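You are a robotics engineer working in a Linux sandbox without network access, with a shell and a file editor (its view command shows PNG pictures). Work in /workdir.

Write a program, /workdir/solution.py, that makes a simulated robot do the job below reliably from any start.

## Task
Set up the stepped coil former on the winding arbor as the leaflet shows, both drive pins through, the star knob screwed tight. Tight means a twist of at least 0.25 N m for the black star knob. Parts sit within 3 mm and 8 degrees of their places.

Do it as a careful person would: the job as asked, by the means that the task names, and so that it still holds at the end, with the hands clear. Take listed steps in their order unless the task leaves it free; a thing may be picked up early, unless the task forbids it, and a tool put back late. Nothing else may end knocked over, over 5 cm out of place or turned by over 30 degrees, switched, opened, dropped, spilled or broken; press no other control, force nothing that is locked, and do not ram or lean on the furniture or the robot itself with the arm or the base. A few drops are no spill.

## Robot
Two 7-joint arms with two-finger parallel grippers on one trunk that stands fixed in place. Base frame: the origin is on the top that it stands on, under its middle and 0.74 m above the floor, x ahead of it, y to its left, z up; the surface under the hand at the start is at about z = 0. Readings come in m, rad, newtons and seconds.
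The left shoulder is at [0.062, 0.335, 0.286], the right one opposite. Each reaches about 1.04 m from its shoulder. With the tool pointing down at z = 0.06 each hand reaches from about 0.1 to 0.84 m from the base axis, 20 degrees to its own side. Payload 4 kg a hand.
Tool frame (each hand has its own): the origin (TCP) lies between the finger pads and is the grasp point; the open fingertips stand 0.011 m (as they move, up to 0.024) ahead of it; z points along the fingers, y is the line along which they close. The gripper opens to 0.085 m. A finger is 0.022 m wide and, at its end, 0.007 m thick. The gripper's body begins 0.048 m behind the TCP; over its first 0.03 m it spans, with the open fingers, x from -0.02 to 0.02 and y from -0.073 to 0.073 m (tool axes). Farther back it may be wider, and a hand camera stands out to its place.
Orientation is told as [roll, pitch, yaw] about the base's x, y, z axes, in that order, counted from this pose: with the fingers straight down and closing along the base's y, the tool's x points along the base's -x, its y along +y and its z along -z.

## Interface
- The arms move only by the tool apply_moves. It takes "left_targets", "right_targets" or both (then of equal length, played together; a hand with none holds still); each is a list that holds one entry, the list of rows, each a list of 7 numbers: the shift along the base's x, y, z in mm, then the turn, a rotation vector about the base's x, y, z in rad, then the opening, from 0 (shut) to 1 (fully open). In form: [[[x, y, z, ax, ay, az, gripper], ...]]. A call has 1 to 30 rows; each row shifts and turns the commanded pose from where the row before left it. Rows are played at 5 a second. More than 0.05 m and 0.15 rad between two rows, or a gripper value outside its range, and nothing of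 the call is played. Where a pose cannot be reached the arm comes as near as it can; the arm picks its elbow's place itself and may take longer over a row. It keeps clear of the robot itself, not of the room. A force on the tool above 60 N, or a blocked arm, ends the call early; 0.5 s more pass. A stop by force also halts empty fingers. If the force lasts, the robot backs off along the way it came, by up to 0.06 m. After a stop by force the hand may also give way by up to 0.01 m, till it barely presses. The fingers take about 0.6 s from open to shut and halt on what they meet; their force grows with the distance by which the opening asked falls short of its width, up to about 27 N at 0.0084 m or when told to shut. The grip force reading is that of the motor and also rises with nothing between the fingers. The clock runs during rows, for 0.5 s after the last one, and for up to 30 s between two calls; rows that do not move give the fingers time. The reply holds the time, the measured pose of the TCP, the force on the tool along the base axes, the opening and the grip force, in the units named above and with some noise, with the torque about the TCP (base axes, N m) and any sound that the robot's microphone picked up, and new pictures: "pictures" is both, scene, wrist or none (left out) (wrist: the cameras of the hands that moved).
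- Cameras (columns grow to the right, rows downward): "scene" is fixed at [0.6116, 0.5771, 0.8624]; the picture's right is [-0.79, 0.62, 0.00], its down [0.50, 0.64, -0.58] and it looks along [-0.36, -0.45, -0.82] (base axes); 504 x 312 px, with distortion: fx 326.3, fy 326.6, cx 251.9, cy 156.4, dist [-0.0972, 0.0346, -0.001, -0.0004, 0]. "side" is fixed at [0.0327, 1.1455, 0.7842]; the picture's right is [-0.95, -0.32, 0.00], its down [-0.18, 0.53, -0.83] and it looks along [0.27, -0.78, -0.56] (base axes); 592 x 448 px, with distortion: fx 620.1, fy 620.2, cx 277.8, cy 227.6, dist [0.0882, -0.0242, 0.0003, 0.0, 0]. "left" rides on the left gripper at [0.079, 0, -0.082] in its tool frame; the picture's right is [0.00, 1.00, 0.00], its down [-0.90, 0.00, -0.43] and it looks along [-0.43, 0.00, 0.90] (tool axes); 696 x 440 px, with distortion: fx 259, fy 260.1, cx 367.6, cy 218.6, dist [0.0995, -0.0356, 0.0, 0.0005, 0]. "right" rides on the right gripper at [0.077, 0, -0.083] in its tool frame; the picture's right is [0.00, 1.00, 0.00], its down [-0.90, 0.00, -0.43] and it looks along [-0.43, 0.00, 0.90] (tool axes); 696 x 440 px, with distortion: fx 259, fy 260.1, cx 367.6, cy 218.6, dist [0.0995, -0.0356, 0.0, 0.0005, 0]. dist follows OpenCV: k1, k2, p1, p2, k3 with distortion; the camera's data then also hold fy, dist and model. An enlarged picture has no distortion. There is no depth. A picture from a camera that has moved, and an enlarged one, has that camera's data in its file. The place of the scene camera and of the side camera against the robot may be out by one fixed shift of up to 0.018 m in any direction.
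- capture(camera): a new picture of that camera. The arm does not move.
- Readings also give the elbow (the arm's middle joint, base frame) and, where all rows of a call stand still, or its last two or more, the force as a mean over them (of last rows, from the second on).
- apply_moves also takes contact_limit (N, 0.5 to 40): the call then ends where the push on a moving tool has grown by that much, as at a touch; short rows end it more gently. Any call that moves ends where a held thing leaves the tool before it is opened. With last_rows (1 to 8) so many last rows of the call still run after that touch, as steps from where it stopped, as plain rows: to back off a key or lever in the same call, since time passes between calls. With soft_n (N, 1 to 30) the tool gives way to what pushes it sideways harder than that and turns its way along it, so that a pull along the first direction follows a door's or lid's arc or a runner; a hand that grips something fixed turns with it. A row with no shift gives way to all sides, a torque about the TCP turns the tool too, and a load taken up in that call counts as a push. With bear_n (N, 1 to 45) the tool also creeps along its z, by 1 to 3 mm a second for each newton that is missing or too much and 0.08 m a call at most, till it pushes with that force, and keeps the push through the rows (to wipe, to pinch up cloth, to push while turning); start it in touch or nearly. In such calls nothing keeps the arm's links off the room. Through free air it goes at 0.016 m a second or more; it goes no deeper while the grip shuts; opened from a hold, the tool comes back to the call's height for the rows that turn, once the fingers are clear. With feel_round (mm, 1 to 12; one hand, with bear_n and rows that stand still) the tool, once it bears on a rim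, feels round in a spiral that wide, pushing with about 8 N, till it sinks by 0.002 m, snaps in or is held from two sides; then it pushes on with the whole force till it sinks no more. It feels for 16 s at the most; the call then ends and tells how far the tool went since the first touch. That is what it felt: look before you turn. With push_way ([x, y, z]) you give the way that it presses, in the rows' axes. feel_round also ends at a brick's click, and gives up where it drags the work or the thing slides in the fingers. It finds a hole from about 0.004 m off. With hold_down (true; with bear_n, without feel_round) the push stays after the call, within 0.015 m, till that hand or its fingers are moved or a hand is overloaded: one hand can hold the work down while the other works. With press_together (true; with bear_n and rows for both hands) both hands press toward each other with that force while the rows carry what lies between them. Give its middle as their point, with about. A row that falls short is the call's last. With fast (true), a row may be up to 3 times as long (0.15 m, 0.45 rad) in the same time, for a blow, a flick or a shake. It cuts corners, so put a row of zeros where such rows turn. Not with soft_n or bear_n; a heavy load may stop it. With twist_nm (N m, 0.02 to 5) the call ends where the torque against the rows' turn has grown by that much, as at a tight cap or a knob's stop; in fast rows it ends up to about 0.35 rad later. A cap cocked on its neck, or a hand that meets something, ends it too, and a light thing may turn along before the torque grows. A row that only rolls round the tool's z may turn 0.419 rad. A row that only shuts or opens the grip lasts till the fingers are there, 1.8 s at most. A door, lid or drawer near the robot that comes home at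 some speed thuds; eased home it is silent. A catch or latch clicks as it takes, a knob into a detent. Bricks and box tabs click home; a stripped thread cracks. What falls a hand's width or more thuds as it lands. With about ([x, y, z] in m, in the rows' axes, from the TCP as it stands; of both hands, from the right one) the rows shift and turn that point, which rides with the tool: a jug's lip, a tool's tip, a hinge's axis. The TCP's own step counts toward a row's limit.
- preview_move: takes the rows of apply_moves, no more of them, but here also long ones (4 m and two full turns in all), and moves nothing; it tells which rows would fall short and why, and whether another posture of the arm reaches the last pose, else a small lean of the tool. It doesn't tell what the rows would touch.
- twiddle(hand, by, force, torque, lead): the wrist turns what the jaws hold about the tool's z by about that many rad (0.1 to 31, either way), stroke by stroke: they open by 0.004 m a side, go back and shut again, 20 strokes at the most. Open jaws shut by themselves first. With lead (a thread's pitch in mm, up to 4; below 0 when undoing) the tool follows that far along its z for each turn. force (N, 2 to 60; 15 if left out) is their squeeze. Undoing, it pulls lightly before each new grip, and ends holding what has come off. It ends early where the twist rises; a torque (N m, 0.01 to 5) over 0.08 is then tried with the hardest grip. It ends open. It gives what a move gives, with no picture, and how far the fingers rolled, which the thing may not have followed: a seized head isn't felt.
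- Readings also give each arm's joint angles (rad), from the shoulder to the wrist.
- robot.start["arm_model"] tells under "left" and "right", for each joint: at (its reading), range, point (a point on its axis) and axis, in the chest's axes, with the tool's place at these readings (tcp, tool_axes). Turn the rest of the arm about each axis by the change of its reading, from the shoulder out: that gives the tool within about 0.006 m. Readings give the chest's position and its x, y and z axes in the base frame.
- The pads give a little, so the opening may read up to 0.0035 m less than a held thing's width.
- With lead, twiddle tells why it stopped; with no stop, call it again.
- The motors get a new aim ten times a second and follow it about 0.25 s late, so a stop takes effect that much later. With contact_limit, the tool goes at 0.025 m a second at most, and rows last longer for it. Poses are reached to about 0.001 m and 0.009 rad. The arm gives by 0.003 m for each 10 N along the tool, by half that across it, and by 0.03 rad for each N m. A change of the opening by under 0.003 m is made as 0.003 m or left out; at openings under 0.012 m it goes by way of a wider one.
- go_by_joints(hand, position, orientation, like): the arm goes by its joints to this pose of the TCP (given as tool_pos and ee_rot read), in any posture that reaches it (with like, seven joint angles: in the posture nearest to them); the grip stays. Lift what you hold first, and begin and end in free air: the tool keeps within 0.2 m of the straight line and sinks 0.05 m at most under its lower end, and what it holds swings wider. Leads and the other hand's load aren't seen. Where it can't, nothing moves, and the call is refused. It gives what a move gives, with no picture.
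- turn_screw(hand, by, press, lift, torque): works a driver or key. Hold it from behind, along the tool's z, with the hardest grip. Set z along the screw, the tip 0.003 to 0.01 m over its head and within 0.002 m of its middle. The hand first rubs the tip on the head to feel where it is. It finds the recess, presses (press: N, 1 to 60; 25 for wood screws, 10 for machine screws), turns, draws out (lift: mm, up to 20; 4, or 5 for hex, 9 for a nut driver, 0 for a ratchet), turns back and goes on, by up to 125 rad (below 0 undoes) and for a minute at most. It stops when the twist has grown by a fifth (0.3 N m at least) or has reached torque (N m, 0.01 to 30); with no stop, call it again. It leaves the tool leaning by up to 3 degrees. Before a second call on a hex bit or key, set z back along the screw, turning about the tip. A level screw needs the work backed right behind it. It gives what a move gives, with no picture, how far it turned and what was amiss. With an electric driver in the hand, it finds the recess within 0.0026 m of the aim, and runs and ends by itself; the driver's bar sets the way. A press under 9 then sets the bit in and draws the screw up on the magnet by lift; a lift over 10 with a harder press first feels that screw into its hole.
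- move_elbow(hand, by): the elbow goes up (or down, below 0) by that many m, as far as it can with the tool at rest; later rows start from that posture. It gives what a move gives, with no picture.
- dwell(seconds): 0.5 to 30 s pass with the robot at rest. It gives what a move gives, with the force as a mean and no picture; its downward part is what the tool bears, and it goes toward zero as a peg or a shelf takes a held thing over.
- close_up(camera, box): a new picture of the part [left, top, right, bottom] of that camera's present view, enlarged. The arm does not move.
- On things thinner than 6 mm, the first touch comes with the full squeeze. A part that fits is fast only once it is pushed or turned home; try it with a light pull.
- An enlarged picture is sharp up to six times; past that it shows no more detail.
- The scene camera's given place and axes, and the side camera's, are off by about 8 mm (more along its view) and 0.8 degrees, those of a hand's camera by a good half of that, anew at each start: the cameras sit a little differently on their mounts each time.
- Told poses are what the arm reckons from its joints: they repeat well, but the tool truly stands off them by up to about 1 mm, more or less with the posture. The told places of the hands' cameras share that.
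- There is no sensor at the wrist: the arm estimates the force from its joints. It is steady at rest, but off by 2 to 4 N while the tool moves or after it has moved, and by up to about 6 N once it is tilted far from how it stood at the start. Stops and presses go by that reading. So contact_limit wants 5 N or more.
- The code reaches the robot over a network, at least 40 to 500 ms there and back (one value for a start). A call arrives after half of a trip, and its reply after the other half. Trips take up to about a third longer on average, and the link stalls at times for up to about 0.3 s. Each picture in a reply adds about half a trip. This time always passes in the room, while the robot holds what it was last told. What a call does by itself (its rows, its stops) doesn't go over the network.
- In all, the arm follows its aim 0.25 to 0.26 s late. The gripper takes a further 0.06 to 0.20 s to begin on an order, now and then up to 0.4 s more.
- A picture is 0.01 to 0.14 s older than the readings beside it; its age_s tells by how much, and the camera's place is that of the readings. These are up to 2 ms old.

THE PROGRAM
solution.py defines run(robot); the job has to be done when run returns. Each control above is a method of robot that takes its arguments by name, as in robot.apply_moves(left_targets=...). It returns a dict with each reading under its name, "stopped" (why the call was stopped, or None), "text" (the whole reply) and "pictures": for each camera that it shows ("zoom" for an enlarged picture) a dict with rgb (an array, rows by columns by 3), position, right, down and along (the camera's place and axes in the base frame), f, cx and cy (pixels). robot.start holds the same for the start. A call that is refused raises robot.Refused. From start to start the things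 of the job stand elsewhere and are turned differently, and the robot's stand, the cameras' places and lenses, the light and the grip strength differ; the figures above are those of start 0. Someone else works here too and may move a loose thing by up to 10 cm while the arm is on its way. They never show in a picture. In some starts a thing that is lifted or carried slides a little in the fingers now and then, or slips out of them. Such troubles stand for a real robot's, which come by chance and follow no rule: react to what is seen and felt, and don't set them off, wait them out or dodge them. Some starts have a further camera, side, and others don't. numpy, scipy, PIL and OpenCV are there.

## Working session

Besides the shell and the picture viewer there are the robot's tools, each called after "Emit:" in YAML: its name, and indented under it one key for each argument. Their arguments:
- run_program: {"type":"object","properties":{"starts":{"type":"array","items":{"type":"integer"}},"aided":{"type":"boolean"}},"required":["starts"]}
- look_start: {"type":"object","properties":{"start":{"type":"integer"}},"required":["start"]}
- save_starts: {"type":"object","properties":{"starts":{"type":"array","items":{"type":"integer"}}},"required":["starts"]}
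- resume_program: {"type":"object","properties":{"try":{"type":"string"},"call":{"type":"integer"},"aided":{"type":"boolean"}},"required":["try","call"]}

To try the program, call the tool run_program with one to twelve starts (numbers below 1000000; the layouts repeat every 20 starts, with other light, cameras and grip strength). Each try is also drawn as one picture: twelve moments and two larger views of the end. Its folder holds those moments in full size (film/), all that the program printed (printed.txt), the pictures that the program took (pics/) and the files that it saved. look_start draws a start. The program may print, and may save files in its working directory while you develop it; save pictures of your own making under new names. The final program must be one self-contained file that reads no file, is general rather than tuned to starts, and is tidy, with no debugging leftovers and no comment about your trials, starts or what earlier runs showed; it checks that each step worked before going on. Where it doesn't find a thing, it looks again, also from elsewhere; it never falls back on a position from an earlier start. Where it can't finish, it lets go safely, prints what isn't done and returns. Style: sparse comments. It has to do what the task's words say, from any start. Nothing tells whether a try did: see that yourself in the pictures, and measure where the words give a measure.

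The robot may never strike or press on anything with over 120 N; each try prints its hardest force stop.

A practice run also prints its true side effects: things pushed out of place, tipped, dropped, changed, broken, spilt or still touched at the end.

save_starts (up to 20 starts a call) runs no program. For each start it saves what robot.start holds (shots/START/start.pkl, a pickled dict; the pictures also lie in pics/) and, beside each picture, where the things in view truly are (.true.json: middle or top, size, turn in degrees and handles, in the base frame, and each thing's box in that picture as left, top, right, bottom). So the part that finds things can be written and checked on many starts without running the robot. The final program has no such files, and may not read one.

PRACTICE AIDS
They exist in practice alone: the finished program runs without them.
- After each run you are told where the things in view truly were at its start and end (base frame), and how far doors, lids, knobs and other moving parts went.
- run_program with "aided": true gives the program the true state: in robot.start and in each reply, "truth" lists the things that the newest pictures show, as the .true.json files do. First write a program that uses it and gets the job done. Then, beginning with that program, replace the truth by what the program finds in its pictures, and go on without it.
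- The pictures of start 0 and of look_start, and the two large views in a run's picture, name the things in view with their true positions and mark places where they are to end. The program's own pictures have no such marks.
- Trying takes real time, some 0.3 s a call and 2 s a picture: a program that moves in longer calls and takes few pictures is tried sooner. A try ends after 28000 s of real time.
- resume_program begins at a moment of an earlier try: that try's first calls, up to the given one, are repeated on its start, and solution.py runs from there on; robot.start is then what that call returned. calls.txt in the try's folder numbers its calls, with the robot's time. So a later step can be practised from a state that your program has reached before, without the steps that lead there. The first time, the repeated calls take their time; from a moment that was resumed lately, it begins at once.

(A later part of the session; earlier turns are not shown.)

```bash
cd /workdir && cat src/a_geom.py src/c_arm.py
```

```text
"""Builds the stepped coil former on the winding arbor, working from the two hand cameras."""
import itertools
from functools import lru_cache

import cv2
import numpy as np
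from scipy import fft, ndimage
from scipy.spatial.transform import Rotation

PI = np.pi
MM = 0.001


# ---------------------------------------------------------------- frames and solids

def frame(position=(0, 0, 0), axes=np.eye(3)):
    T = np.eye(4)
    T[:3, :3] = axes
    T[:3, 3] = position
    return T


def shift(x=0.0, y=0.0, z=0.0):
    return frame((x, y, z))


def turn(axis, angle):
    c, s = np.cos(angle), np.sin(angle)
    i, j = {'x': (1, 2), 'y': (2, 0), 'z': (0, 1)}[axis]
    T = np.eye(4)
    T[i, i], T[i, j], T[j, i], T[j, j] = c, -s, s, c
    return T


def flat(x, y, z=0.0, yaw=0.0):
    return shift(x, y, z) @ turn('z', yaw)


def at_height(T, z):
    return shift(z=z - T[2, 3]) @ T


def nudge(six):
    return frame(six[:3], Rotation.from_rotvec(six[3:6]).as_matrix())


def inv(T):
    return frame(-T[:3, :3].T @ T[:3, 3], T[:3, :3].T)


def apply(T, points):
    return np.asarray(points, float) @ T[:3, :3].T + T[:3, 3]


def rotvec(T):
    return Rotation.from_matrix(T[:3, :3]).as_rotvec()


def yaw_of(T):
    return np.arctan2(T[1, 0], T[0, 0])


def lean_of(T):
    return np.arccos(np.clip(T[2, 2], -1, 1))


def apart(A, B):
    return np.linalg.norm(A[:2, 3] - B[:2, 3])


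def angle_between(A, B):
    return np.arccos(np.clip((np.sum(A[:3, :3] * B[:3, :3]) - 1) / 2, -1, 1))


def wrap(angle, period=2 * PI):
    return (angle + period / 2) % period - period / 2


def cheapest(options):
    return sorted(options, key=lambda option: option[0])


DOWN = turn('y', PI)


class Solid:
    """A prism with rounded upright corners; its pose is the middle of its foot."""

    def __init__(self, pose, length, width, height, corner=0.0):
        self.pose, self.size, self.corner = pose, (length, width, height), corner
        self.half = np.array(self.size) / 2
        self.local = inv(pose @ shift(z=height / 2))

    def moved(self, T):
        return Solid(T @ self.pose, *self.size, self.corner)

    def _distance(self, p):
        q = np.abs(p) - self.half
        side = q[..., :2] + self.corner
        side = np.linalg.norm(np.maximum(side, 0), axis=-1) + np.minimum(side.max(-1), 0) - self.corner
        q = np.stack([side, q[..., 2]], -1)
        return np.linalg.norm(np.maximum(q, 0), axis=-1) + np.minimum(q.max(-1), 0)

    def distance(self, points):
        return self._distance(apply(self.local, points))

    def hides(self, points, eye, margin):
        p = apply(self.local, points)
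        ray = apply(self.local, eye) - p + 1e-12
        a, b = (-self.half - margin - p) / ray, (self.half + margin - p) / ray
        near, far = np.maximum(np.minimum(a, b).max(1), 0), np.minimum(np.maximum(a, b).min(1), 1)
        hit = far > near
        t = near[hit, None] + (far - near)[hit, None] * np.linspace(0.05, 0.95, 7)
        hit[hit] = (self._distance(p[hit, None] + t[..., None] * ray[hit, None]) < margin).any(1)
        return hit

    def skin(self, step):
        counts = [max(2, int(np.ceil(s / step)) + 1) for s in self.size]
        grid = np.stack(np.meshgrid(*[np.linspace(-1, 1, n) for n in counts]), -1).reshape(-1, 3)
        p = grid[np.abs(grid).max(1) > 0.999] * self.half
        core = np.clip(p[:, :2], self.corner - self.half[:2], self.half[:2] - self.corner)
        out = p[:, :2] - core
        p[:, :2] = core + out * np.minimum(1, self.corner / (np.linalg.norm(out, axis=1, keepdims=True) + 1e-9))
        return apply(inv(self.local), p)


def rod(x, y, low, high, radius):
    return Solid(shift(x, y, low), 2 * radius, 2 * radius, high - low, radius)


def bar(a, b, width, thickness):
    """A solid from point a to point b, with its width along x as far as that can be."""
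    a, b = np.array(a, float), np.array(b, float)
    length = np.linalg.norm(b - a)
    z = (b - a) / length
    y = np.cross(z, (1, 1e-6, 0))
    y /= np.linalg.norm(y)
    return Solid(frame(a, np.column_stack([np.cross(y, z), y, z])), width, thickness, length)


def clearance(points, solids, enough=0.06):
    middle = points.mean(0)
    spread = np.linalg.norm(points - middle, axis=1).max()
    return min([enough] + [s.distance(points).min() for s in solids if s.distance(middle) < spread + enough])


# ---------------------------------------------------------------- the things of the job
# An edge is an array of rows: a point, then the edge's direction there.

def loop(xy, z):
    along = np.roll(xy, -1, 0) - np.roll(xy, 1, 0)
    along /= np.linalg.norm(along, axis=1, keepdims=True)
    return np.column_stack([xy, np.full(len(xy), z), along, np.zeros(len(xy))])


def ring(radius, z, count, x=0.0):
    a = np.arange(count) * 2 * PI / count
    return loop(np.column_stack([x + radius * np.cos(a), radius * np.sin(a)]), z)


def segment(a, b, count):
    a, b = np.array(a, float), np.array(b, float)
    points = a + np.outer((np.arange(count) + 0.5) / count, b - a)
    return np.column_stack([points, np.tile((b - a) / np.linalg.norm(b - a), (count, 1))])


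def moved_edges(T, edges):
    return np.column_stack([apply(T, edges[:, :3]), edges[:, 3:] @ T[:3, :3].T])


def square(side, z, count):
    one = segment((side / 2, -0.36 * side, z), (side / 2, 0.36 * side, z), count)
    return np.vstack([moved_edges(turn('z', k * PI / 2), one) for k in range(4)])


def rounded(length, width, corner, z):
    x, y = length / 2 - corner, width / 2 - corner
    a = (np.arange(9) + 0.5) * PI / 18
    quarter = [np.column_stack([x + corner * np.cos(a), y + corner * np.sin(a), np.full(9, z),
                                -np.sin(a), np.cos(a), np.zeros(9)]),
               segment((x, width / 2, z), (4 * MM, width / 2, z), 7)]
    if y > 2 * MM:
        quarter.append(segment((length / 2, 0, z), (length / 2, y, z), 3))
    return np.vstack([np.vstack(quarter) * (i, j, 1, i, j, 1) for i in (1, -1) for j in (1, -1)])


def star(z):
    a = np.arange(72) * PI / 36
    radius = 0.020 + 0.0029 * np.cos(6 * a)
    return loop(np.column_stack([radius * np.cos(a), radius * np.sin(a)]), z)


NO_EDGES = np.zeros((0, 6))
FLANGE, SHANK_TOP, TIP, STACK_TOP, PIN_OFFSET, HOLE = 0.022, 0.080, 0.115, 0.084, 0.021, 0.0125


class Kind:
    """A sort of thing. period: the turn after which it looks the same; tiers: (top rim, depth) of its steps."""

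    def __init__(self, name, family, size, period, tiers, holes, solids, more=NO_EDGES):
        self.name, self.family, self.period, self.solids = name, family, period, solids
        self.length, self.width, self.height = size
        self.span, self.tiers, self.holes = max(size), tiers, holes
        self.outline, depth = tiers[0]
        self.edges = np.vstack([self.outline, holes, more])
        self.middle = np.array([0, 0, self.height - depth / 2])
        self.core = self.outline[:, :3] * (0.72, 0.72, 0) + self.middle
        self.skin = np.vstack([s.skin(0.008) for s in solids])

    def at(self, pose):
        return [s.moved(pose) for s in self.solids]

    def edges_from(self, eye, whole=False):
        """The top rims; or, whole, all rims and the outlines of the sides from an eye in the kind's frame."""
        if not whole:
            return self.edges
        parts = [self.holes, moved_edges(shift(z=-self.height), self.holes)]
        for rim, depth in self.tiers:
            ray = rim[:, :2] - eye[:2]
            bearing = np.arctan2(ray @ (eye[1], -eye[0]), -ray @ eye[:2])
            parts += [rim, moved_edges(shift(z=-depth), rim)]
            parts += [segment(p, p - (0, 0, depth), int(depth / 0.002)) for p in rim[[bearing.argmin(), bearing.argmax()], :3]]
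        return np.vstack(parts)


class Pin(Kind):
    def edges_from(self, eye, whole=False):
        top, neck = ring(0.007, 0.0832, 36), ring(0.007, 0.0705, 36)
        taper, point = ring(0.003, 0.005, 32), ring(0.0012, 0, 32)
        parts = [top[top[:, 0] < -0.001], neck[neck[:, 0] > 0.001],
                 taper[np.abs(taper[:, 0] - 0.0015) < 0.001], point[point[:, 0] > 0.0008]]
        for side in (1, -1):
            parts += [segment((0, side * 0.007, 0.071), (0, side * 0.007, 0.083), 14),
                      segment((0, side * 0.003, 0.006), (0, side * 0.003, 0.062), 14)]
        return moved_edges(turn('z', np.arctan2(eye[1], eye[0])), np.vstack(parts))


def pin_holes(z):
    return np.vstack([ring(0.00355, z, 16, x) for x in (PIN_OFFSET, -PIN_OFFSET)])


def slab(name, length, width, height, corner):
    return Kind(name, name.split()[-1], (length, width, height), PI, [(rounded(length, width, corner, height), height)],
                np.vstack([square(HOLE, height, 6), pin_holes(height)]), [Solid(np.eye(4), length, width, height, corner)])


LARGE_PLATE = slab('large cheek plate', 0.116, 0.056, 0.005, 0.020)
MEDIUM_PLATE = slab('medium cheek plate', 0.100, 0.050, 0.005, 0.017)
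SMALL_PLATE = slab('small cheek plate', 0.084, 0.044, 0.005, 0.014)
LARGE_BLOCK = slab('large former block', 0.100, 0.042, 0.014, 0.0205)
MEDIUM_BLOCK = slab('medium former block', 0.084, 0.036, 0.014, 0.0175)
SMALL_BLOCK = slab('small former block', 0.068, 0.030, 0.014, 0.0145)
COLLAR = Kind('brass collar', 'collar', (0.024, 0.024, 0.016), 0, [(ring(0.012, 0.016, 48), 0.016)],
              ring(0.0062, 0.016, 24), [rod(0, 0, 0, 0.016, 0.012)])
KNOB = Kind('star knob', 'knob', (0.046, 0.044, 0.024), PI / 3, [(star(0.024), 0.013), (ring(0.011, 0.011, 36), 0.011)],
            ring(0.0053, 0.024, 24), [rod(0, 0, 0, 0.024, 0.011), rod(0, 0, 0.011, 0.024, 0.022)])
PIN = Pin('drive pin', 'pin', (0.014, 0.014, 0.084), 0, [(ring(0.007, 0.084, 32), 0.014)], NO_EDGES,
          [rod(0, 0, 0, 0.005, 0.0012), rod(0, 0, 0.005, 0.070, 0.003), rod(0, 0, 0.070, 0.084, 0.007)])
ARBOR = Kind('winding arbor', 'arbor', (0.124, 0.124, FLANGE), PI,
             [(np.vstack([ring(0.062, 0.010, 90), ring(0.044, FLANGE, 60)]), 0.012)], pin_holes(FLANGE),
             [rod(0, 0, 0, 0.010, 0.062), rod(0, 0, 0, FLANGE, 0.044),
              Solid(np.eye(4), 0.012, 0.012, SHANK_TOP), rod(0, 0, 0, TIP, 0.005)],
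             np.vstack([segment((x, y, 0.030), (x, y, SHANK_TOP), 8) for x in (-0.006, 0.006) for y in (-0.006, 0.006)]))
STACK = [LARGE_PLATE, LARGE_BLOCK, LARGE_PLATE, MEDIUM_BLOCK, MEDIUM_PLATE, SMALL_BLOCK, SMALL_PLATE]


def ways_to_lie(kind):
    """Orientations that a fallen thing may have, closely enough spaced for a search."""
    steps = np.radians(np.arange(0, 181, 15))
    if kind in STACK:
        leans = [turn('y', a) @ turn('x', b) for a in steps[1:-1] - PI / 2 for b in steps[1:] - PI / 2
                 if abs(a) < 0.3 or abs(a) + abs(b) < 1.4]
    elif kind is PIN:
        leans = [turn('y', a) for a in np.radians(np.arange(15, 160, 3))]
    else:
        spins = np.arange(4) * kind.period / 4 if kind.period else [0]
        leans = [turn('y', a) @ turn('z', b) for a in steps[:13 if kind is KNOB else 7] for b in spins]
    yaws = np.arange(0, PI if kind in STACK else 2 * PI, 0.03 if kind is PIN else 0.08 if kind in STACK else 0.15)
    return [turn('z', yaw) @ lean @ shift(*-kind.middle) for lean in leans for yaw in yaws]


# ---------------------------------------------------------------- the gripper

def tip_reach(opening):
    """How far the fingertips stand ahead of the TCP."""
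    return np.sqrt(0.0575 ** 2 - (opening / 2 - 0.0057) ** 2) - 0.0328


def gripper_solids(opening):
    tip, half = tip_reach(opening), opening / 2
    solids = [Solid(shift(z=-0.100), 0.040, 0.075, 0.052), rod(0, 0, -0.165, -0.092, 0.039),
              Solid(shift(-0.048, 0, -0.130), 0.024, 0.050, 0.048)]
    for s in (1, -1):
        knuckle = (0, s * (half + 0.0255), tip - 0.051)
        solids += [Solid(shift(0, s * (half + 0.004), tip - 0.0375), 0.022, 0.008, 0.0375),
                   bar((0, s * (half + 0.006), tip - 0.008), (0, s * (half + 0.011), tip - 0.042), 0.015, 0.007),
                   bar((0, s * (half + 0.006), tip - 0.040), knuckle, 0.027, 0.012),
                   bar(knuckle, (0, s * (0.056 + 0.07 * opening), -0.064 - 0.28 * opening), 0.027, 0.012),
                   bar((0, s * (half + 0.0075), tip - 0.042), (0, s * 0.0132, -0.0775), 0.039, 0.012)]
    return solids


@lru_cache(None)
def _gripper_points(millimetres):
    upper = [Solid(shift(0.087, 0, -0.115), 0.036, 0.028, 0.040), Solid(shift(0.055, 0, -0.125), 0.040, 0.014, 0.028),
             Solid(shift(0.058, 0, -0.190), 0.046, 0.094, 0.055), rod(0, 0, -0.350, -0.165, 0.046)]
    return np.vstack([s.skin(0.008) for s in gripper_solids(millimetres * MM)] + [s.skin(0.02) for s in upper])


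def gripper_points(opening):
    return _gripper_points(int(round(opening / MM)))



# ---------------------------------------------------------------- the arms

OPEN = 0.085
SHOULDER, UPPER_ARM, FOREARM, HAND = np.array([0.06, -0.33, 0.2857]), 0.421, 0.3146, 0.31


class Trouble(Exception):
    """A step did not work and may be tried again. place: where the thing in work is to be looked for anew."""

    def __init__(self, text, place=None):
        super().__init__(text)
        self.place = place


class Arm:
    def __init__(self, robot, name):
        self.robot, self.name, self.side = robot, name, 1 if name == 'right' else -1
        self.model, self.chest = robot.start['arm_model'][name], np.array(robot.start['chest position'])
        self.read(robot.start)
        self.opening = min(self.width, OPEN)
        self.lens = robot.start['pictures'][name]
        self.mount = inv(self.pose) @ camera_pose(self.lens)
        self.fix, self.grey, self.hold = np.eye(4), None, None

    def read(self, reply):
        axes = Rotation.from_euler('xyz', reply[self.name + '_ee_rot']).as_matrix()
        self.pose = frame(reply[self.name + '_tool_pos'], axes) @ DOWN
        self.width, self.force, self.joints = (
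            np.array(reply[f'{self.name}_{key}']) for key in ('grip_width', 'force', 'joint angles'))
        self.stopped, self.text = reply['stopped'], reply['text']

    def posture(self, pose):
        """Joint angles for a pose with the elbow straight above the line to the wrist; None out of reach."""
        wrist = pose[:3, 3] - HAND * pose[:3, 2] - SHOULDER * (1, self.side, 1)
        a, b, d = UPPER_ARM, FOREARM, np.linalg.norm(wrist)
        if not 0.248 < d < 0.715:
            return None
        elbow = PI - np.arccos((a * a + b * b - d * d) / (2 * a * b))
        shoulder = np.arccos(wrist[2] / d) - np.arccos((a * a + d * d - b * b) / (2 * a * d))
        heading = np.arctan2(wrist[1], wrist[0])
        M = inv(turn('z', heading) @ turn('y', shoulder + elbow)) @ pose
        roll, bend, spin = np.arctan2(M[1, 2], M[0, 2]), lean_of(M), np.arctan2(M[2, 1], M[2, 0])
        if abs(roll) > 2:
            roll, bend, spin = wrap(roll + PI), -bend, wrap(spin + PI)
        s = self.side
        return np.array([s * heading, shoulder, 0, elbow, -s * roll, bend, s * spin])

    def forward(self, joints):
        """The tool's pose, and points along the arm, at these joint angles."""
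        T, points = shift(*self.chest), []
        for angle, at, point, axis in zip(joints, *(np.array(self.model[k]) for k in ('at', 'point', 'axis'))):
            points.append(apply(T, point))
            T = T @ shift(*point) @ nudge(np.r_[0, 0, 0, axis * (angle - at)]) @ shift(*-point)
        return T @ frame(self.model['tcp'], np.transpose(self.model['tool_axes'])), np.array(points[2:])

    def rows(self, start, target, step):
        move, spin = target[:3, 3] - start[:3, 3], rotvec(target @ inv(start))
        count = int(max(1, np.ceil(np.linalg.norm(move) / step), np.ceil(np.linalg.norm(spin) / 0.12)))
        return [[*(move / count / MM).tolist(), *(spin / count).tolist(), self.opening / OPEN]] * count

    def play(self, rows, **options):
        for first in range(0, len(rows), 30):
            self.read(self.robot.apply_moves(**{self.name + '_targets': [rows[first:first + 30]]},
                                             pictures='none', **options))
            if self.stopped:
                break
        self.check_hold()

    def check_hold(self):
        if self.hold and self.stopped:
            self.width = self.robot.dwell(seconds=0.8)[self.name + '_grip_width']
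        if self.hold and abs(self.width - self.hold.width) > 0.005:
            name, self.hold = self.hold.kind.name, None
            raise Trouble(f'the {name} slipped out of the fingers', self.pose[:3, 3])

    def still(self, count):
        return [[0.0] * 6 + [self.opening / OPEN]] * count

    def is_at(self, target):
        return np.linalg.norm((self.pose - target)[:3, 3]) < 0.006 and angle_between(self.pose, target) < 0.06

    def check_arrival(self, target):
        if self.stopped:
            raise Trouble(f'the {self.name} arm was stopped: {self.stopped}')
        if not self.is_at(target):
            raise Trouble(f'the {self.name} arm fell short of its aim')

    def move(self, target, step=0.025):
        for _ in range(2):
            self.play(self.rows(self.pose, target, step) + self.still(1))
            if self.stopped or self.is_at(target):
                break
        self.check_arrival(target)

    def creep(self, *legs, limit=8):
        """Goes through (pose, metres a row) legs, and stops at a touch."""
        starts = [self.pose] + [pose for pose, _ in legs]
        rows = [row for start, (pose, step) in zip(starts, legs) for row in self.rows(start, pose, step)]
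        self.play(rows + self.still(1), contact_limit=limit)

    def settle(self, target, tolerance=0.35 * MM):
        for _ in range(3):
            off = inv(target) @ self.pose
            if np.linalg.norm(off[:3, 3]) < tolerance and np.linalg.norm(rotvec(off)) < 0.006:
                return
            self.move(target)

    def grip(self, opening):
        self.opening, self.hold = float(np.clip(opening, 0, OPEN)), None
        self.play(self.still(2))

    def reaches(self, target):
        rows = self.rows(self.pose, target, 0.04)[:30]
        return 'fall short' not in self.robot.preview_move(**{self.name + '_targets': [rows]})['text']

    def swing(self, target):
        """Goes to a pose by the joints; False if the robot finds no way there."""
        angles = Rotation.from_matrix((target @ DOWN)[:3, :3]).as_euler('xyz')
        joints = self.posture(target)
        try:
            self.read(self.robot.go_by_joints(hand=self.name, position=target[:3, 3].tolist(), orientation=angles.tolist(),
                                              like=(self.joints if joints is None else joints).tolist()))
        except self.robot.Refused:
            return False
        self.check_hold()
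        self.check_arrival(target)
        return True

    def look(self, point=None, radius=0.0):
        """A picture of all that the camera sees, or an enlarged one round a point."""
        if point is None:
            picture = self.robot.capture(camera=self.name)['pictures'][self.name]
        else:
            q = apply(inv(self.pose @ self.mount @ self.fix), point)
            size = np.array(self.lens['rgb'].shape[1::-1])
            half = np.clip(self.lens['f'] * radius / max(q[2], 0.03), 40, 350)
            middle = np.clip(pixels(self.lens, q), 20, size - 20)
            box = np.r_[np.maximum(middle - half, 0), np.minimum(middle + half, size)]
            picture = self.robot.close_up(camera=self.name, box=[int(b) for b in box])['pictures']['zoom']
        return View(picture, self.fix, camera_pose(picture) @ inv(self.mount), float(self.width), self.grey)
```

```bash
cd /workdir && cat src/b_vis.py src/f_work.py
```

```text
# ---------------------------------------------------------------- seeing

COLOUR = {
    'plate': lambda light, red, yellow: (red > 0.15) & (red - yellow > -0.02) & (red - yellow < 0.45),
    'block': lambda light, red, yellow: (light > 0.05) & (abs(yellow - 0.275) < 0.175) & (abs(yellow - red - 0.115) < 0.135),
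    'collar': lambda light, red, yellow: (yellow > 0.3) & (yellow - red > 0.2),
    'knob': lambda light, red, yellow: (light < -0.1) & (abs(red) < 0.15) & (abs(yellow) < 0.12),
    'black': lambda light, red, yellow: (light < -0.5) & (abs(red) < 0.15) & (abs(yellow) < 0.12),
    'pin': lambda light, red, yellow: red - yellow > 0.38,
    'arbor': lambda light, red, yellow: (abs(red) < 0.2) & (abs(yellow) < 0.2),
}


def camera_pose(picture):
    axes = np.column_stack([picture['right'], picture['down'], picture['along']])
    return frame(picture['position'], Rotation.from_matrix(axes).as_matrix())


def pixels(lens, q):
    depth = np.maximum(q[..., 2], 1e-3)
    x, y = q[..., 0] / depth, q[..., 1] / depth
    if 'dist' in lens:
        k1, k2, p1, p2, k3 = lens['dist']
        r2 = np.minimum(x * x + y * y, 2.6)
        k = 1 + r2 * (k1 + r2 * (k2 + r2 * k3))
        x, y = x * k + 2 * p1 * x * y + p2 * (r2 + 2 * x * x), y * k + p1 * (r2 + 2 * y * y) + 2 * p2 * x * y
    return np.stack([lens['cx'] + lens['f'] * x, lens['cy'] + lens.get('fy', lens['f']) * y], -1)


def sample(image, uv, how=cv2.INTER_LINEAR):
    count = uv.size // 2
    grid = np.resize(uv.astype(np.float32), (count // 256 + 1, 256, 2))
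    out = cv2.remap(image, grid, None, how, borderMode=cv2.BORDER_REPLICATE)
    return out.reshape(-1, *image.shape[2:])[:count].reshape(uv.shape[:-1] + image.shape[2:])


def lattice(plane, half, step):
    xs, ys = (np.arange(-int(h / step), int(h / step) + 1) * step for h in half)
    return apply(plane, np.stack(np.meshgrid(xs, ys, [0]), -1)[:, :, 0]), xs, ys


def directions(image, spread, noise):
    """Edge directions as complex numbers (doubled angles) of strength 0 to 1."""
    gx, gy = (cv2.Sobel(image, -1, 1 - k, k) / 8 for k in (0, 1))
    strongest = ndimage.maximum_filter((gx * gx + gy * gy).sum(2), spread)
    return (((gx + 1j * gy) ** 2).sum(2) / (strongest + noise ** 2)).astype(np.complex64)


class View:
    """One picture of a hand camera, with the gripper masked out."""

    def __init__(self, picture, fix, tool, opening, grey=None):
        self.lens, self.told, self.tool = picture, camera_pose(picture), tool
        self.camera = self.told @ fix
        self.rgb = picture['rgb'].astype(np.float32)
        self.smooth = cv2.GaussianBlur(self.rgb, (0, 0), 1.0)
        self.free = np.ones(self.rgb.shape[:2], np.uint8)
        for solid in gripper_solids(opening):
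            q = apply(inv(self.camera) @ tool, solid.skin(0.02))
            q = q[q[:, 2] > 0.02]
            if len(q) > 2:
                cv2.fillConvexPoly(self.free, cv2.convexHull(pixels(picture, q).astype(np.int32)), 0)
        self.free = cv2.erode(self.free, np.ones((9, 9), np.uint8), borderValue=0, borderType=cv2.BORDER_CONSTANT)
        self.grey = grey

    def project(self, points, camera=None):
        return pixels(self.lens, apply(inv(self.camera if camera is None else camera), points))

    def shows(self, points, solids=(), margin=-0.3 * MM):
        seen = sample(self.free, self.project(points), cv2.INTER_NEAREST) > 0
        for solid in solids:
            seen &= ~solid.hides(points, self.eye, margin)
        return seen

    @property
    def eye(self):
        return self.camera[:3, 3]

    def edges(self, kind, pose, whole=False):
        return kind.edges_from(apply(inv(pose), self.eye), whole)

    def scale(self, point):
        return self.lens['f'] / np.linalg.norm(point - self.eye)

    def along_ray(self, point, height):
        return self.eye + (point - self.eye) * (height - self.eye[2]) / (point[2] - self.eye[2])

    def colours(self, points):
        """Rows of: log brightness, red over green, green over blue; all against the bench top."""
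        c = np.log(sample(self.smooth, self.project(points)) + 4) - self.grey
        return np.stack([c.mean(-1), c[..., 0] - c[..., 1], c[..., 1] - c[..., 2]], -1)

    def has(self, colour, points):
        return COLOUR[colour](*np.moveaxis(self.colours(points), -1, 0)) & self.shows(points)

    def bench_grey(self):
        points = np.stack(np.meshgrid(np.arange(0.12, 0.45, 0.01), np.arange(-0.5, 0.5, 0.01), [0]), -1).reshape(-1, 3)
        c = np.log(sample(self.smooth, self.project(points[self.shows(points)])) + 4)
        warmth = c[:, 0] - c[:, 2]
        return np.median(c[warmth <= np.percentile(warmth, 50)], 0)

    def blobs(self, plane, half, colour, solids=()):
        """The middles and areas of the patches of a colour that the solids do not cover, laid out on a plane."""
        points = lattice(plane, half, MM)[0]
        mask = self.has(colour, points)
        if mask.any():
            mask[mask] = self.shows(points[mask], solids, 3 * MM)
        mask = cv2.morphologyEx(mask.astype(np.uint8), cv2.MORPH_OPEN, np.ones((4, 4), np.uint8))
        _, _, stats, middles = cv2.connectedComponentsWithStats(mask)
        return [(points[int(round(v)), int(round(u))], area * MM * MM) for (u, v), area in zip(middles[1:], stats[1:, 4])]

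    def matcher(self, plane, half, reach, step):
        """Lays the picture out on a plane. Gives the shifts along it, and a function that tells for each shift
        how well weighted edges, given in the plane's frame, lie on the picture's."""
        points, xs, ys = lattice(plane, np.add(half, reach + 4 * step), step)
        uv, eye = self.project(points), apply(inv(plane), self.eye)
        source = cv2.GaussianBlur(self.rgb, (0, 0), max(0.5, 0.5 * step * self.scale(plane[:3, 3])))
        field = directions(cv2.GaussianBlur(np.log(sample(source, uv) + 20), (0, 0), 0.7), 3, 0.03)
        shape = [fft.next_fast_len(n) for n in field.shape]
        spectrum = fft.fft2(field * sample(self.free, uv, cv2.INTER_NEAREST), shape)
        rows, columns = np.nonzero(np.abs(ys) <= half[1])[0], np.nonzero(np.abs(xs) <= half[0])[0]

        def cast(p):
            return (eye[:2] + (p[:, :2] - eye[:2]) * eye[2] / (eye[2] - p[:, 2:3])) @ (1, 1j) / step

        def match(edges, weights):
            at = cast(edges[:, :3])
            along = (cast(edges[:, :3] + 1e-4 * edges[:, 3:]) - at) * step / 1e-4
            weights = weights * np.abs(along)
            mark = np.zeros(shape, np.complex64)
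            np.add.at(mark, (np.round(at.imag).astype(int) % shape[0], np.round(at.real).astype(int) % shape[1]),
                      -weights * np.exp(2j * np.angle(along)) / weights.sum())
            return fft.ifft2(spectrum * fft.fft2(mark).conj()).real[np.ix_(rows, columns)]

        return xs[columns], ys[rows], match

    def search(self, kind, plane, half, step, yaws=None, count=1, floor=0.2):
        """Matches an upright kind over a patch of the plane of its top; gives (score, pose), best first."""
        xs, ys, match = self.matcher(plane, half, kind.length / 2, step)
        if yaws is None:
            yaws = np.arange(0, kind.period, 4 * step / kind.length) if kind.period else [0.0]
        rims = np.vstack([kind.outline, kind.holes])
        weights = np.r_[np.ones(len(kind.outline)), np.full(len(kind.holes), 0.6)]
        best, best_yaw = np.full((len(ys), len(xs)), -1.0), np.zeros((len(ys), len(xs)))
        for yaw in yaws:
            score = match(moved_edges(flat(0, 0, -kind.height, yaw), rims), weights)
            best_yaw[score > best] = yaw
            best = np.maximum(best, score)
        peaks = (best > floor) & (best == ndimage.maximum_filter(best, int(kind.width / 2 / step)))
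        found = sorted(zip(best[peaks], *np.nonzero(peaks)), reverse=True)[:count]
        return [(s, plane @ flat(xs[j], ys[i], -kind.height, best_yaw[i, j])) for s, i, j in found]

    def guesses(self, kind, place, levels, count=16):
        """The likeliest poses of a thing that lies any way near a place, on a floor at one of the levels."""
        plane, found, step = shift(*place), [], max(MM, kind.length / 55)
        xs, ys, match = self.matcher(plane, (0.03, 0.03), 0.6 * kind.span, step)
        coloured = self.has(kind.family, lattice(plane, (0.03, 0.03), step)[0])
        coloured = ndimage.gaussian_filter(coloured.astype(float), kind.width / 4 / step) / 10
        for way in ways_to_lie(kind):
            eye = apply(inv(plane @ way), self.eye)
            edges = kind.edges_from(eye, True)
            edges = edges[~np.any([s.hides(edges[:, :3], eye, -0.3 * MM) for s in kind.solids], 0)]
            for height in np.array(levels) - apply(way, kind.skin)[:, 2].min():
                score = match(moved_edges(shift(*self.along_ray(place, height) - place) @ way, edges), 1.0) + coloured
                i, j = np.unravel_index(score.argmax(), score.shape)
                found.append((-score[i, j], shift(*self.along_ray(place + (xs[j], ys[i], 0), height)) @ way))
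        poses = []
        for _, pose in cheapest(found)[:20 * count]:
            if all(np.abs(apply(pose - other, kind.outline[:, :3])).max() > 0.05 * kind.span for other in poses):
                poses.append(pose)
        return poses[:count]

    def agreement(self, edges, poses, step=0.7 * MM):
        """For each of many poses, how well each edge point lies on an edge of the picture."""
        sigma = max(0.8, step * self.scale(apply(poses[0], edges[:, :3].mean(0))))
        field = directions(cv2.GaussianBlur(np.log(self.rgb + 20), (0, 0), sigma), int(2 * sigma) | 1, 0.02 / sigma)
        field = np.dstack([field.real, field.imag]) * self.free[..., None]
        points, along = (np.einsum('nij,mj->nmi', poses[:, :3, :3], e) for e in (edges[:, :3], edges[:, 3:]))
        points += poses[:, None, :3, 3]
        uv = self.project(points)
        along = (self.project(points + 1e-4 * along) - uv) @ (1, 1j)
        return -((sample(field, uv) @ (1, 1j)) * along.conj() / (along + 1e-12)).real

    def best_of(self, edges, poses):
        return poses[self.agreement(edges, poses).mean(1).argmax()]

    def trace(self, edges, reach, solids=()):
        """Finds each visible edge point in the picture, at most reach pixels across from where it should be."""
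        index = np.nonzero(self.shows(edges[:, :3], solids))[0] if len(edges) else np.zeros(0, int)
        if not len(index):
            return index, np.zeros((0, 2)), np.zeros((0, 2)), 0
        uv = self.project(edges[index, :3])
        along = self.project(edges[index, :3] + 1e-4 * edges[index, 3:]) - uv
        along /= np.linalg.norm(along, axis=1, keepdims=True) + 1e-12
        across = along[:, ::-1] * (1, -1)
        steps = np.arange(-reach - 1, reach + 1.01, 0.5)
        line = uv[:, None] + steps[:, None] * across[:, None]
        profile = sum(sample(self.smooth, line + k * along[:, None], cv2.INTER_CUBIC) for k in (-1.5, 0, 1.5)) / 3
        slope = np.linalg.norm(profile[:, 2:] - profile[:, :-2], axis=2)
        a, b, c, steps = slope[:, :-2], slope[:, 1:-1], slope[:, 2:], steps[2:-2]
        merit = np.where((b >= a) & (b >= c), np.sqrt(b), 0) * np.exp(-0.7 * (steps / reach) ** 2)
        pick = np.arange(len(index)), merit.argmax(1)
        a, b, c = a[pick], b[pick], c[pick]
        offset = steps[pick[1]] + 0.25 * np.clip((a - c) / (a - 2 * b + c - 1e-6), -1, 1)
        good = (merit[pick] > 0) & (b > 1.2 + 0.012 * profile.mean((1, 2)))
        return index[good], (uv + offset[:, None] * across)[good], across[good], len(index)


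def fit(views, kind, pose, slack, others=(), reach=1.6 * MM, whole=False):
    """Refines a pose so that the kind's edges lie on the pictures'. slack: how far each of its six
    coordinates is expected to be out. Gives the pose and the share of the edges that was met."""
    edges, slack = [view.edges(kind, pose, whole) for view in views], np.array(slack, float)
    scale = np.mean([view.scale(apply(pose, kind.middle)) for view in views])
    x = np.zeros(6)

    def misses(x):
        now = pose @ nudge(x * slack)
        return np.concatenate([((view.project(apply(now, e[index, :3])) - uv) * across).sum(1)
                               for view, e, (index, uv, across, _) in zip(views, edges, traces)])

    for width in np.maximum(np.geomspace(reach * scale, 2, 4), 2):
        now = pose @ nudge(x * slack)
        traces = [view.trace(moved_edges(now, e), width, kind.at(now) + list(others)) for view, e in zip(views, edges)]
        if min(len(trace[0]) for trace in traces) < 10:
            return pose, 0.0
        x, miss = adjust(misses, x, 0.25 * width)
    met = np.sum(np.abs(miss) < max(0.7, 0.25 * MM * scale * len(views)))
    return pose @ nudge(x * slack), met / sum(max(trace[3], 0.3 * len(e)) for trace, e in zip(traces, edges))


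def adjust(misses, x, width, trust=1.0):
    """Least squares that gives up on misses far over width, and holds x near zero."""
    for _ in range(4):
        miss = misses(x)
        J = np.column_stack([(misses(x + 1e-3 * e) - miss) / 1e-3 for e in np.eye(len(x))])
        weight = trust / (1 + (miss / width) ** 2)
        x = x - np.linalg.solve(J.T @ (J * weight[:, None]) + np.eye(len(x)), J.T @ (miss * weight) + x)
    return x, misses(x)


def solve_mount(views, poses):
    """The camera's true seat on the hand, and the arbor's pose, from several views of the arbor."""
    start = flat(*np.mean([p[:2, 3] for p in poses], 0), 0, yaw_of(poses[0]))
    slack = np.array([4 * MM] * 3 + [0.008] * 3 + [0.02, 0.02, 0, 0, 0, 0.1])
    x = np.zeros(12)

    def misses(x):
        points = apply(start @ nudge((x * slack)[6:]), ARBOR.edges[:, :3])
        return np.concatenate([((v.project(points[i], v.told @ nudge(x * slack)) - uv) * across).sum(1)
                               for v, (i, uv, across, _) in zip(views, traces)])

    for width in (20, 2, 0.6, 0.6):
        traces = [v.trace(moved_edges(p, ARBOR.edges), 2.5, ARBOR.at(p)) for v, p in zip(views, poses)]
        x, miss = adjust(misses, x, width, 0.3)
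        if width < 1:
            poses = [start @ nudge((x * slack)[6:])] * len(views)
            for v in views:
                v.camera = v.told @ nudge(x * slack)
    return nudge(x * slack), poses[0], np.sum(np.abs(miss) < 1) / max(1, sum(t[3] for t in traces))


# ---------------------------------------------------------------- getting about and looking round

# Hand, x, y, yaw. The first three cover the bench; the others are for a second look.
LOOKOUTS = [(0, 0.33, -0.30, -1.57), (1, 0.33, 0.27, 1.57), (0, 0.33, 0.0, -1.57),
            (0, 0.30, -0.36, -0.3), (0, 0.30, -0.12, -2.7), (1, 0.30, 0.10, 0.3), (1, 0.36, 0.42, 2.7)]


class Workplace:
    def __init__(self, robot):
        self.robot, self.arms = robot, [Arm(robot, 'right'), Arm(robot, 'left')]
        self.bench, self.planner, self.searched = None, None, []

    def clear_way(self, arm, stops):
        """Whether hand and load stay clear of everything on the way through these joint angles."""
        points = np.vstack([gripper_points(arm.opening)[::4]] + ([arm.hold.load()] if arm.hold else []))
        solids = self.bench.solids()
        poses = [arm.forward(q)[0] for a, b in zip(stops, stops[1:]) for q in np.linspace(a, b, 24)]
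        room = np.array([clearance(apply(pose, points), solids, 0.025) for pose in poses])
        return room.min() > min(room[0], room[-1]) - 0.004

    def fly(self, arm, target):
        """Goes up, over to the place by the joints, and down."""
        floor = aloft(target, arm.hold and arm.hold.kind)[2, 3]
        for height, detour in itertools.product(floor + np.array([0, 0.05, 0.1]), range(3)):
            if arm.pose[2, 3] < height - 0.01:
                arm.move(at_height(arm.pose, height))
            over = at_height(target, max(height, target[2, 3]))
            end, middle = arm.posture(over), arm.posture(flat(0.33, -0.15 * arm.side, height + 0.05) @ DOWN)[:6]
            if end is None:
                break
            stops = [[], [(arm.joints + end) / 2], [np.r_[middle, arm.joints[6]], np.r_[middle, end[6]]]][detour]
            if self.bench is None or self.clear_way(arm, [arm.joints] + stops + [end]):
                if all(arm.swing(arm.forward(joints)[0]) for joints in stops) and arm.swing(over):
                    return arm.move(target) if target[2, 3] < height else None
        raise Trouble(f'there is no clear way for the {arm.name} arm')

    def glide(self, arm, target):
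        """Goes straight to a pose nearby if the arm can, else as in fly."""
        places = np.linspace(arm.pose[:3, 3], target[:3, 3], 8)
        if angle_between(arm.pose, target) < 0.35 and all(arm.posture(frame(p, target[:3, :3])) is not None for p in places):
            return arm.move(target)
        self.fly(arm, target)

    def park(self, arm):
        if np.linalg.norm((arm.pose - PARK[arm.name])[:3, 3]) > 0.02:
            self.fly(arm, PARK[arm.name])

    def travel(self, arm, target):
        self.park(self.arms[arm is self.arms[0]])
        self.fly(arm, target)

    def look_out(self, hand, x, y, yaw):
        arm = self.arms[hand]
        (self.travel if self.bench or abs(y) < 0.2 else self.fly)(arm, flat(x, y, 0.33, yaw) @ DOWN)
        view = arm.look()
        if arm.grey is None:
            view.grey = arm.grey = view.bench_grey()
        return view

    def survey(self):
        """Finds the leaflet's stand and the arbor, sets the cameras right on the arbor, and lists the parts."""
        left, views = self.arms[1], []
        left.move(flat(0.33, max(0.3, left.pose[1, 3]), 0.33) @ DOWN)
        for lookout in LOOKOUTS:
            views.append(self.look_out(*lookout))
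            leaflet = find_leaflet(views) if len(views) > 2 else None
            if leaflet is not None:
                screens = Bench(np.eye(4), leaflet).tall()[:1] + ROBOT
                arbors = distinct(thing for view in views for thing in
                                  find(view, ARBOR, (0.35, 0), (0.2, 0.3), screens, (-0.008, 0, 0.008)))
                if arbors:
                    break
        else:
            raise Trouble('the arbor and the leaflet were not found')
        self.bench = Bench(at_height(arbors[0].pose, 0), leaflet)
        self.planner = Planner(self.arms, self.bench)
        first, second = (self.calibrate(arm) for arm in self.arms)
        self.bench.arbor = second @ turn('z', wrap(yaw_of(first) - yaw_of(second), PI) / 2)
        for view, (hand, *_) in zip(views, LOOKOUTS):
            view.camera = view.told @ self.arms[hand].fix
        self.bench.notice(views, *WHOLE_BENCH)

    def calibrate(self, arm):
        """Finds how the camera sits on the hand, from views of the arbor from three sides."""
        for height in (0.16, 0.19, 0.22):
            views, poses = [], []
            for yaw in (0.3, 1.57, 2.9):
                over = flat(*self.bench.arbor[:2, 3], height, -arm.side * yaw) @ DOWN
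                if not (views and arm.swing(over)):
                    self.travel(arm, over)
                views.append(arm.look(apply(self.bench.arbor, (0, 0, 0.02)), 0.085))
                pose = spot_arbor(views[-1], self.bench.arbor, 0.03)
                poses.append(pose @ turn('z', PI) if poses and angle_between(pose, poses[0]) > PI / 2 else pose)
            fix, arbor, share = solve_mount(views, poses)
            if share > 0.5:
                arm.fix, self.bench.arbor = fix, arbor
                return arbor
        raise Trouble(f'the {arm.name} camera gives no steady view of the arbor')

    def peer(self, place, views=()):
        """Brings a hand to where its camera sees a place well, and from another side than these views did."""
        round_it = place + [(0.015, 0, 0.01), (-0.015, 0, 0.01), (0, 0.015, 0.01), (0, -0.015, 0.01)]
        screens, solids, options = self.bench.screens(), self.bench.solids(), []
        for arm, yaw, x, y in itertools.product(self.arms, np.arange(0, 6, PI / 4), *[(-0.1, -0.05, 0, 0.05, 0.1)] * 2):
            pose = flat(place[0] + x, place[1] + y, CARRY + place[2] / 2, yaw) @ DOWN
            eye = (pose @ arm.mount)[:3, 3]
            if apply(inv(pose), place)[0] > -0.06 and all(np.linalg.norm(eye - view.eye) > 0.12 for view in views):
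                cost = self.planner.strain(arm, pose, None) + 6 * np.hypot(x, y) + 0.3 * (arm.pose[2, 3] > 0.4)
                options.append((cost, arm, pose, eye))
        best = np.inf, None, None
        for cost, arm, pose, eye in cheapest(options):
            if cost < best[0]:
                cost += np.any([s.hides(round_it, eye, 0) for s in screens], 0).mean()
                best = cheapest([best, (cost + self.planner.crowding(arm, pose, [OPEN], solids), arm, pose)])[0]
        _, arm, pose = best
        if arm:
            self.travel(arm, pose)
            arm.grip(OPEN)
        return arm

    def examine(self, kind, place):
        """Looks at a place from two sides for a thing that may lie any way there, and tells whether it is found."""
        views, levels = [], self.bench.levels(place, 0.005 + kind.length / 3)
        if all(np.linalg.norm(place - other) > 0.02 for other in self.searched):
            self.searched.append(place)
            while len(views) < 2 and (arm := self.peer(place, views)):
                views.append(arm.look(place, kind.span * (1 if kind is PIN else 0.5) + 0.035))
        thing = len(views) == 2 and identify(views, kind, place, levels, self.bench.solids())
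        if thing:
            self.bench.update(self.bench.things + [thing])
        return bool(thing)

    def locate(self, kind, place):
        """Finds a thing again that fell near a place or did not lie there as expected."""
        bench, self.searched = self.bench, []
        place = np.r_[place[:2], max(bench.levels(place, 0.012)) + 0.005]
        arm = self.peer(place)
        if arm:
            view = arm.look()
            bench.notice([view], place, (0.2, 0.2))
            bench.things = [t for t in bench.things if t.kind is not kind or np.linalg.norm((t.place - place)[:2]) > 0.025]
            if len(bench.known(kind)) < bench.left_over(kind):
                places = [p for p in bench.suspects(view, kind, place)[:3] if np.linalg.norm(p - place) < 0.25]
                places.insert(0 if place[2] > 0.03 else len(places), place)
                any(self.examine(kind, p) for p in places)

    def seek(self, kind):
        """The known things of a kind; where there is none, it looks round till it finds one."""
        bench = self.bench
        for lookout in LOOKOUTS:
            if not bench.known(kind):
                view = self.look_out(*lookout)
                bench.notice([view], *WHOLE_BENCH)
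                if not bench.known(kind):
                    any(self.examine(kind, place) for place in bench.suspects(view, kind, view.eye)[:3])
        if not bench.known(kind):
            self.searched = []
            raise Trouble(f'no {kind.name} is to be seen', bench.arbor[:3, 3])
        return bench.known(kind)


def spot_arbor(view, near, half):
    """The bare arbor's pose in a view whose camera may be a little out of place."""
    found = [hit for z in np.arange(-0.012, 0.013, 0.006) for hit in
             view.search(ARBOR, flat(*near[:2, 3], FLANGE + z), (half, half), MM, [0.0], floor=0)]
    slack = (5 * MM, 5 * MM, 5 * MM, 0.005, 0.005)
    pose = fit([view], ARBOR, max(found, key=lambda hit: hit[0])[1], slack + (0,), reach=2.5 * MM)[0]
    turned = np.array([pose @ turn('z', yaw) for yaw in np.arange(0, PI, 0.04)])
    return fit([view], ARBOR, view.best_of(ARBOR.edges[len(ARBOR.outline):], turned), slack + (0.05,))[0]
```

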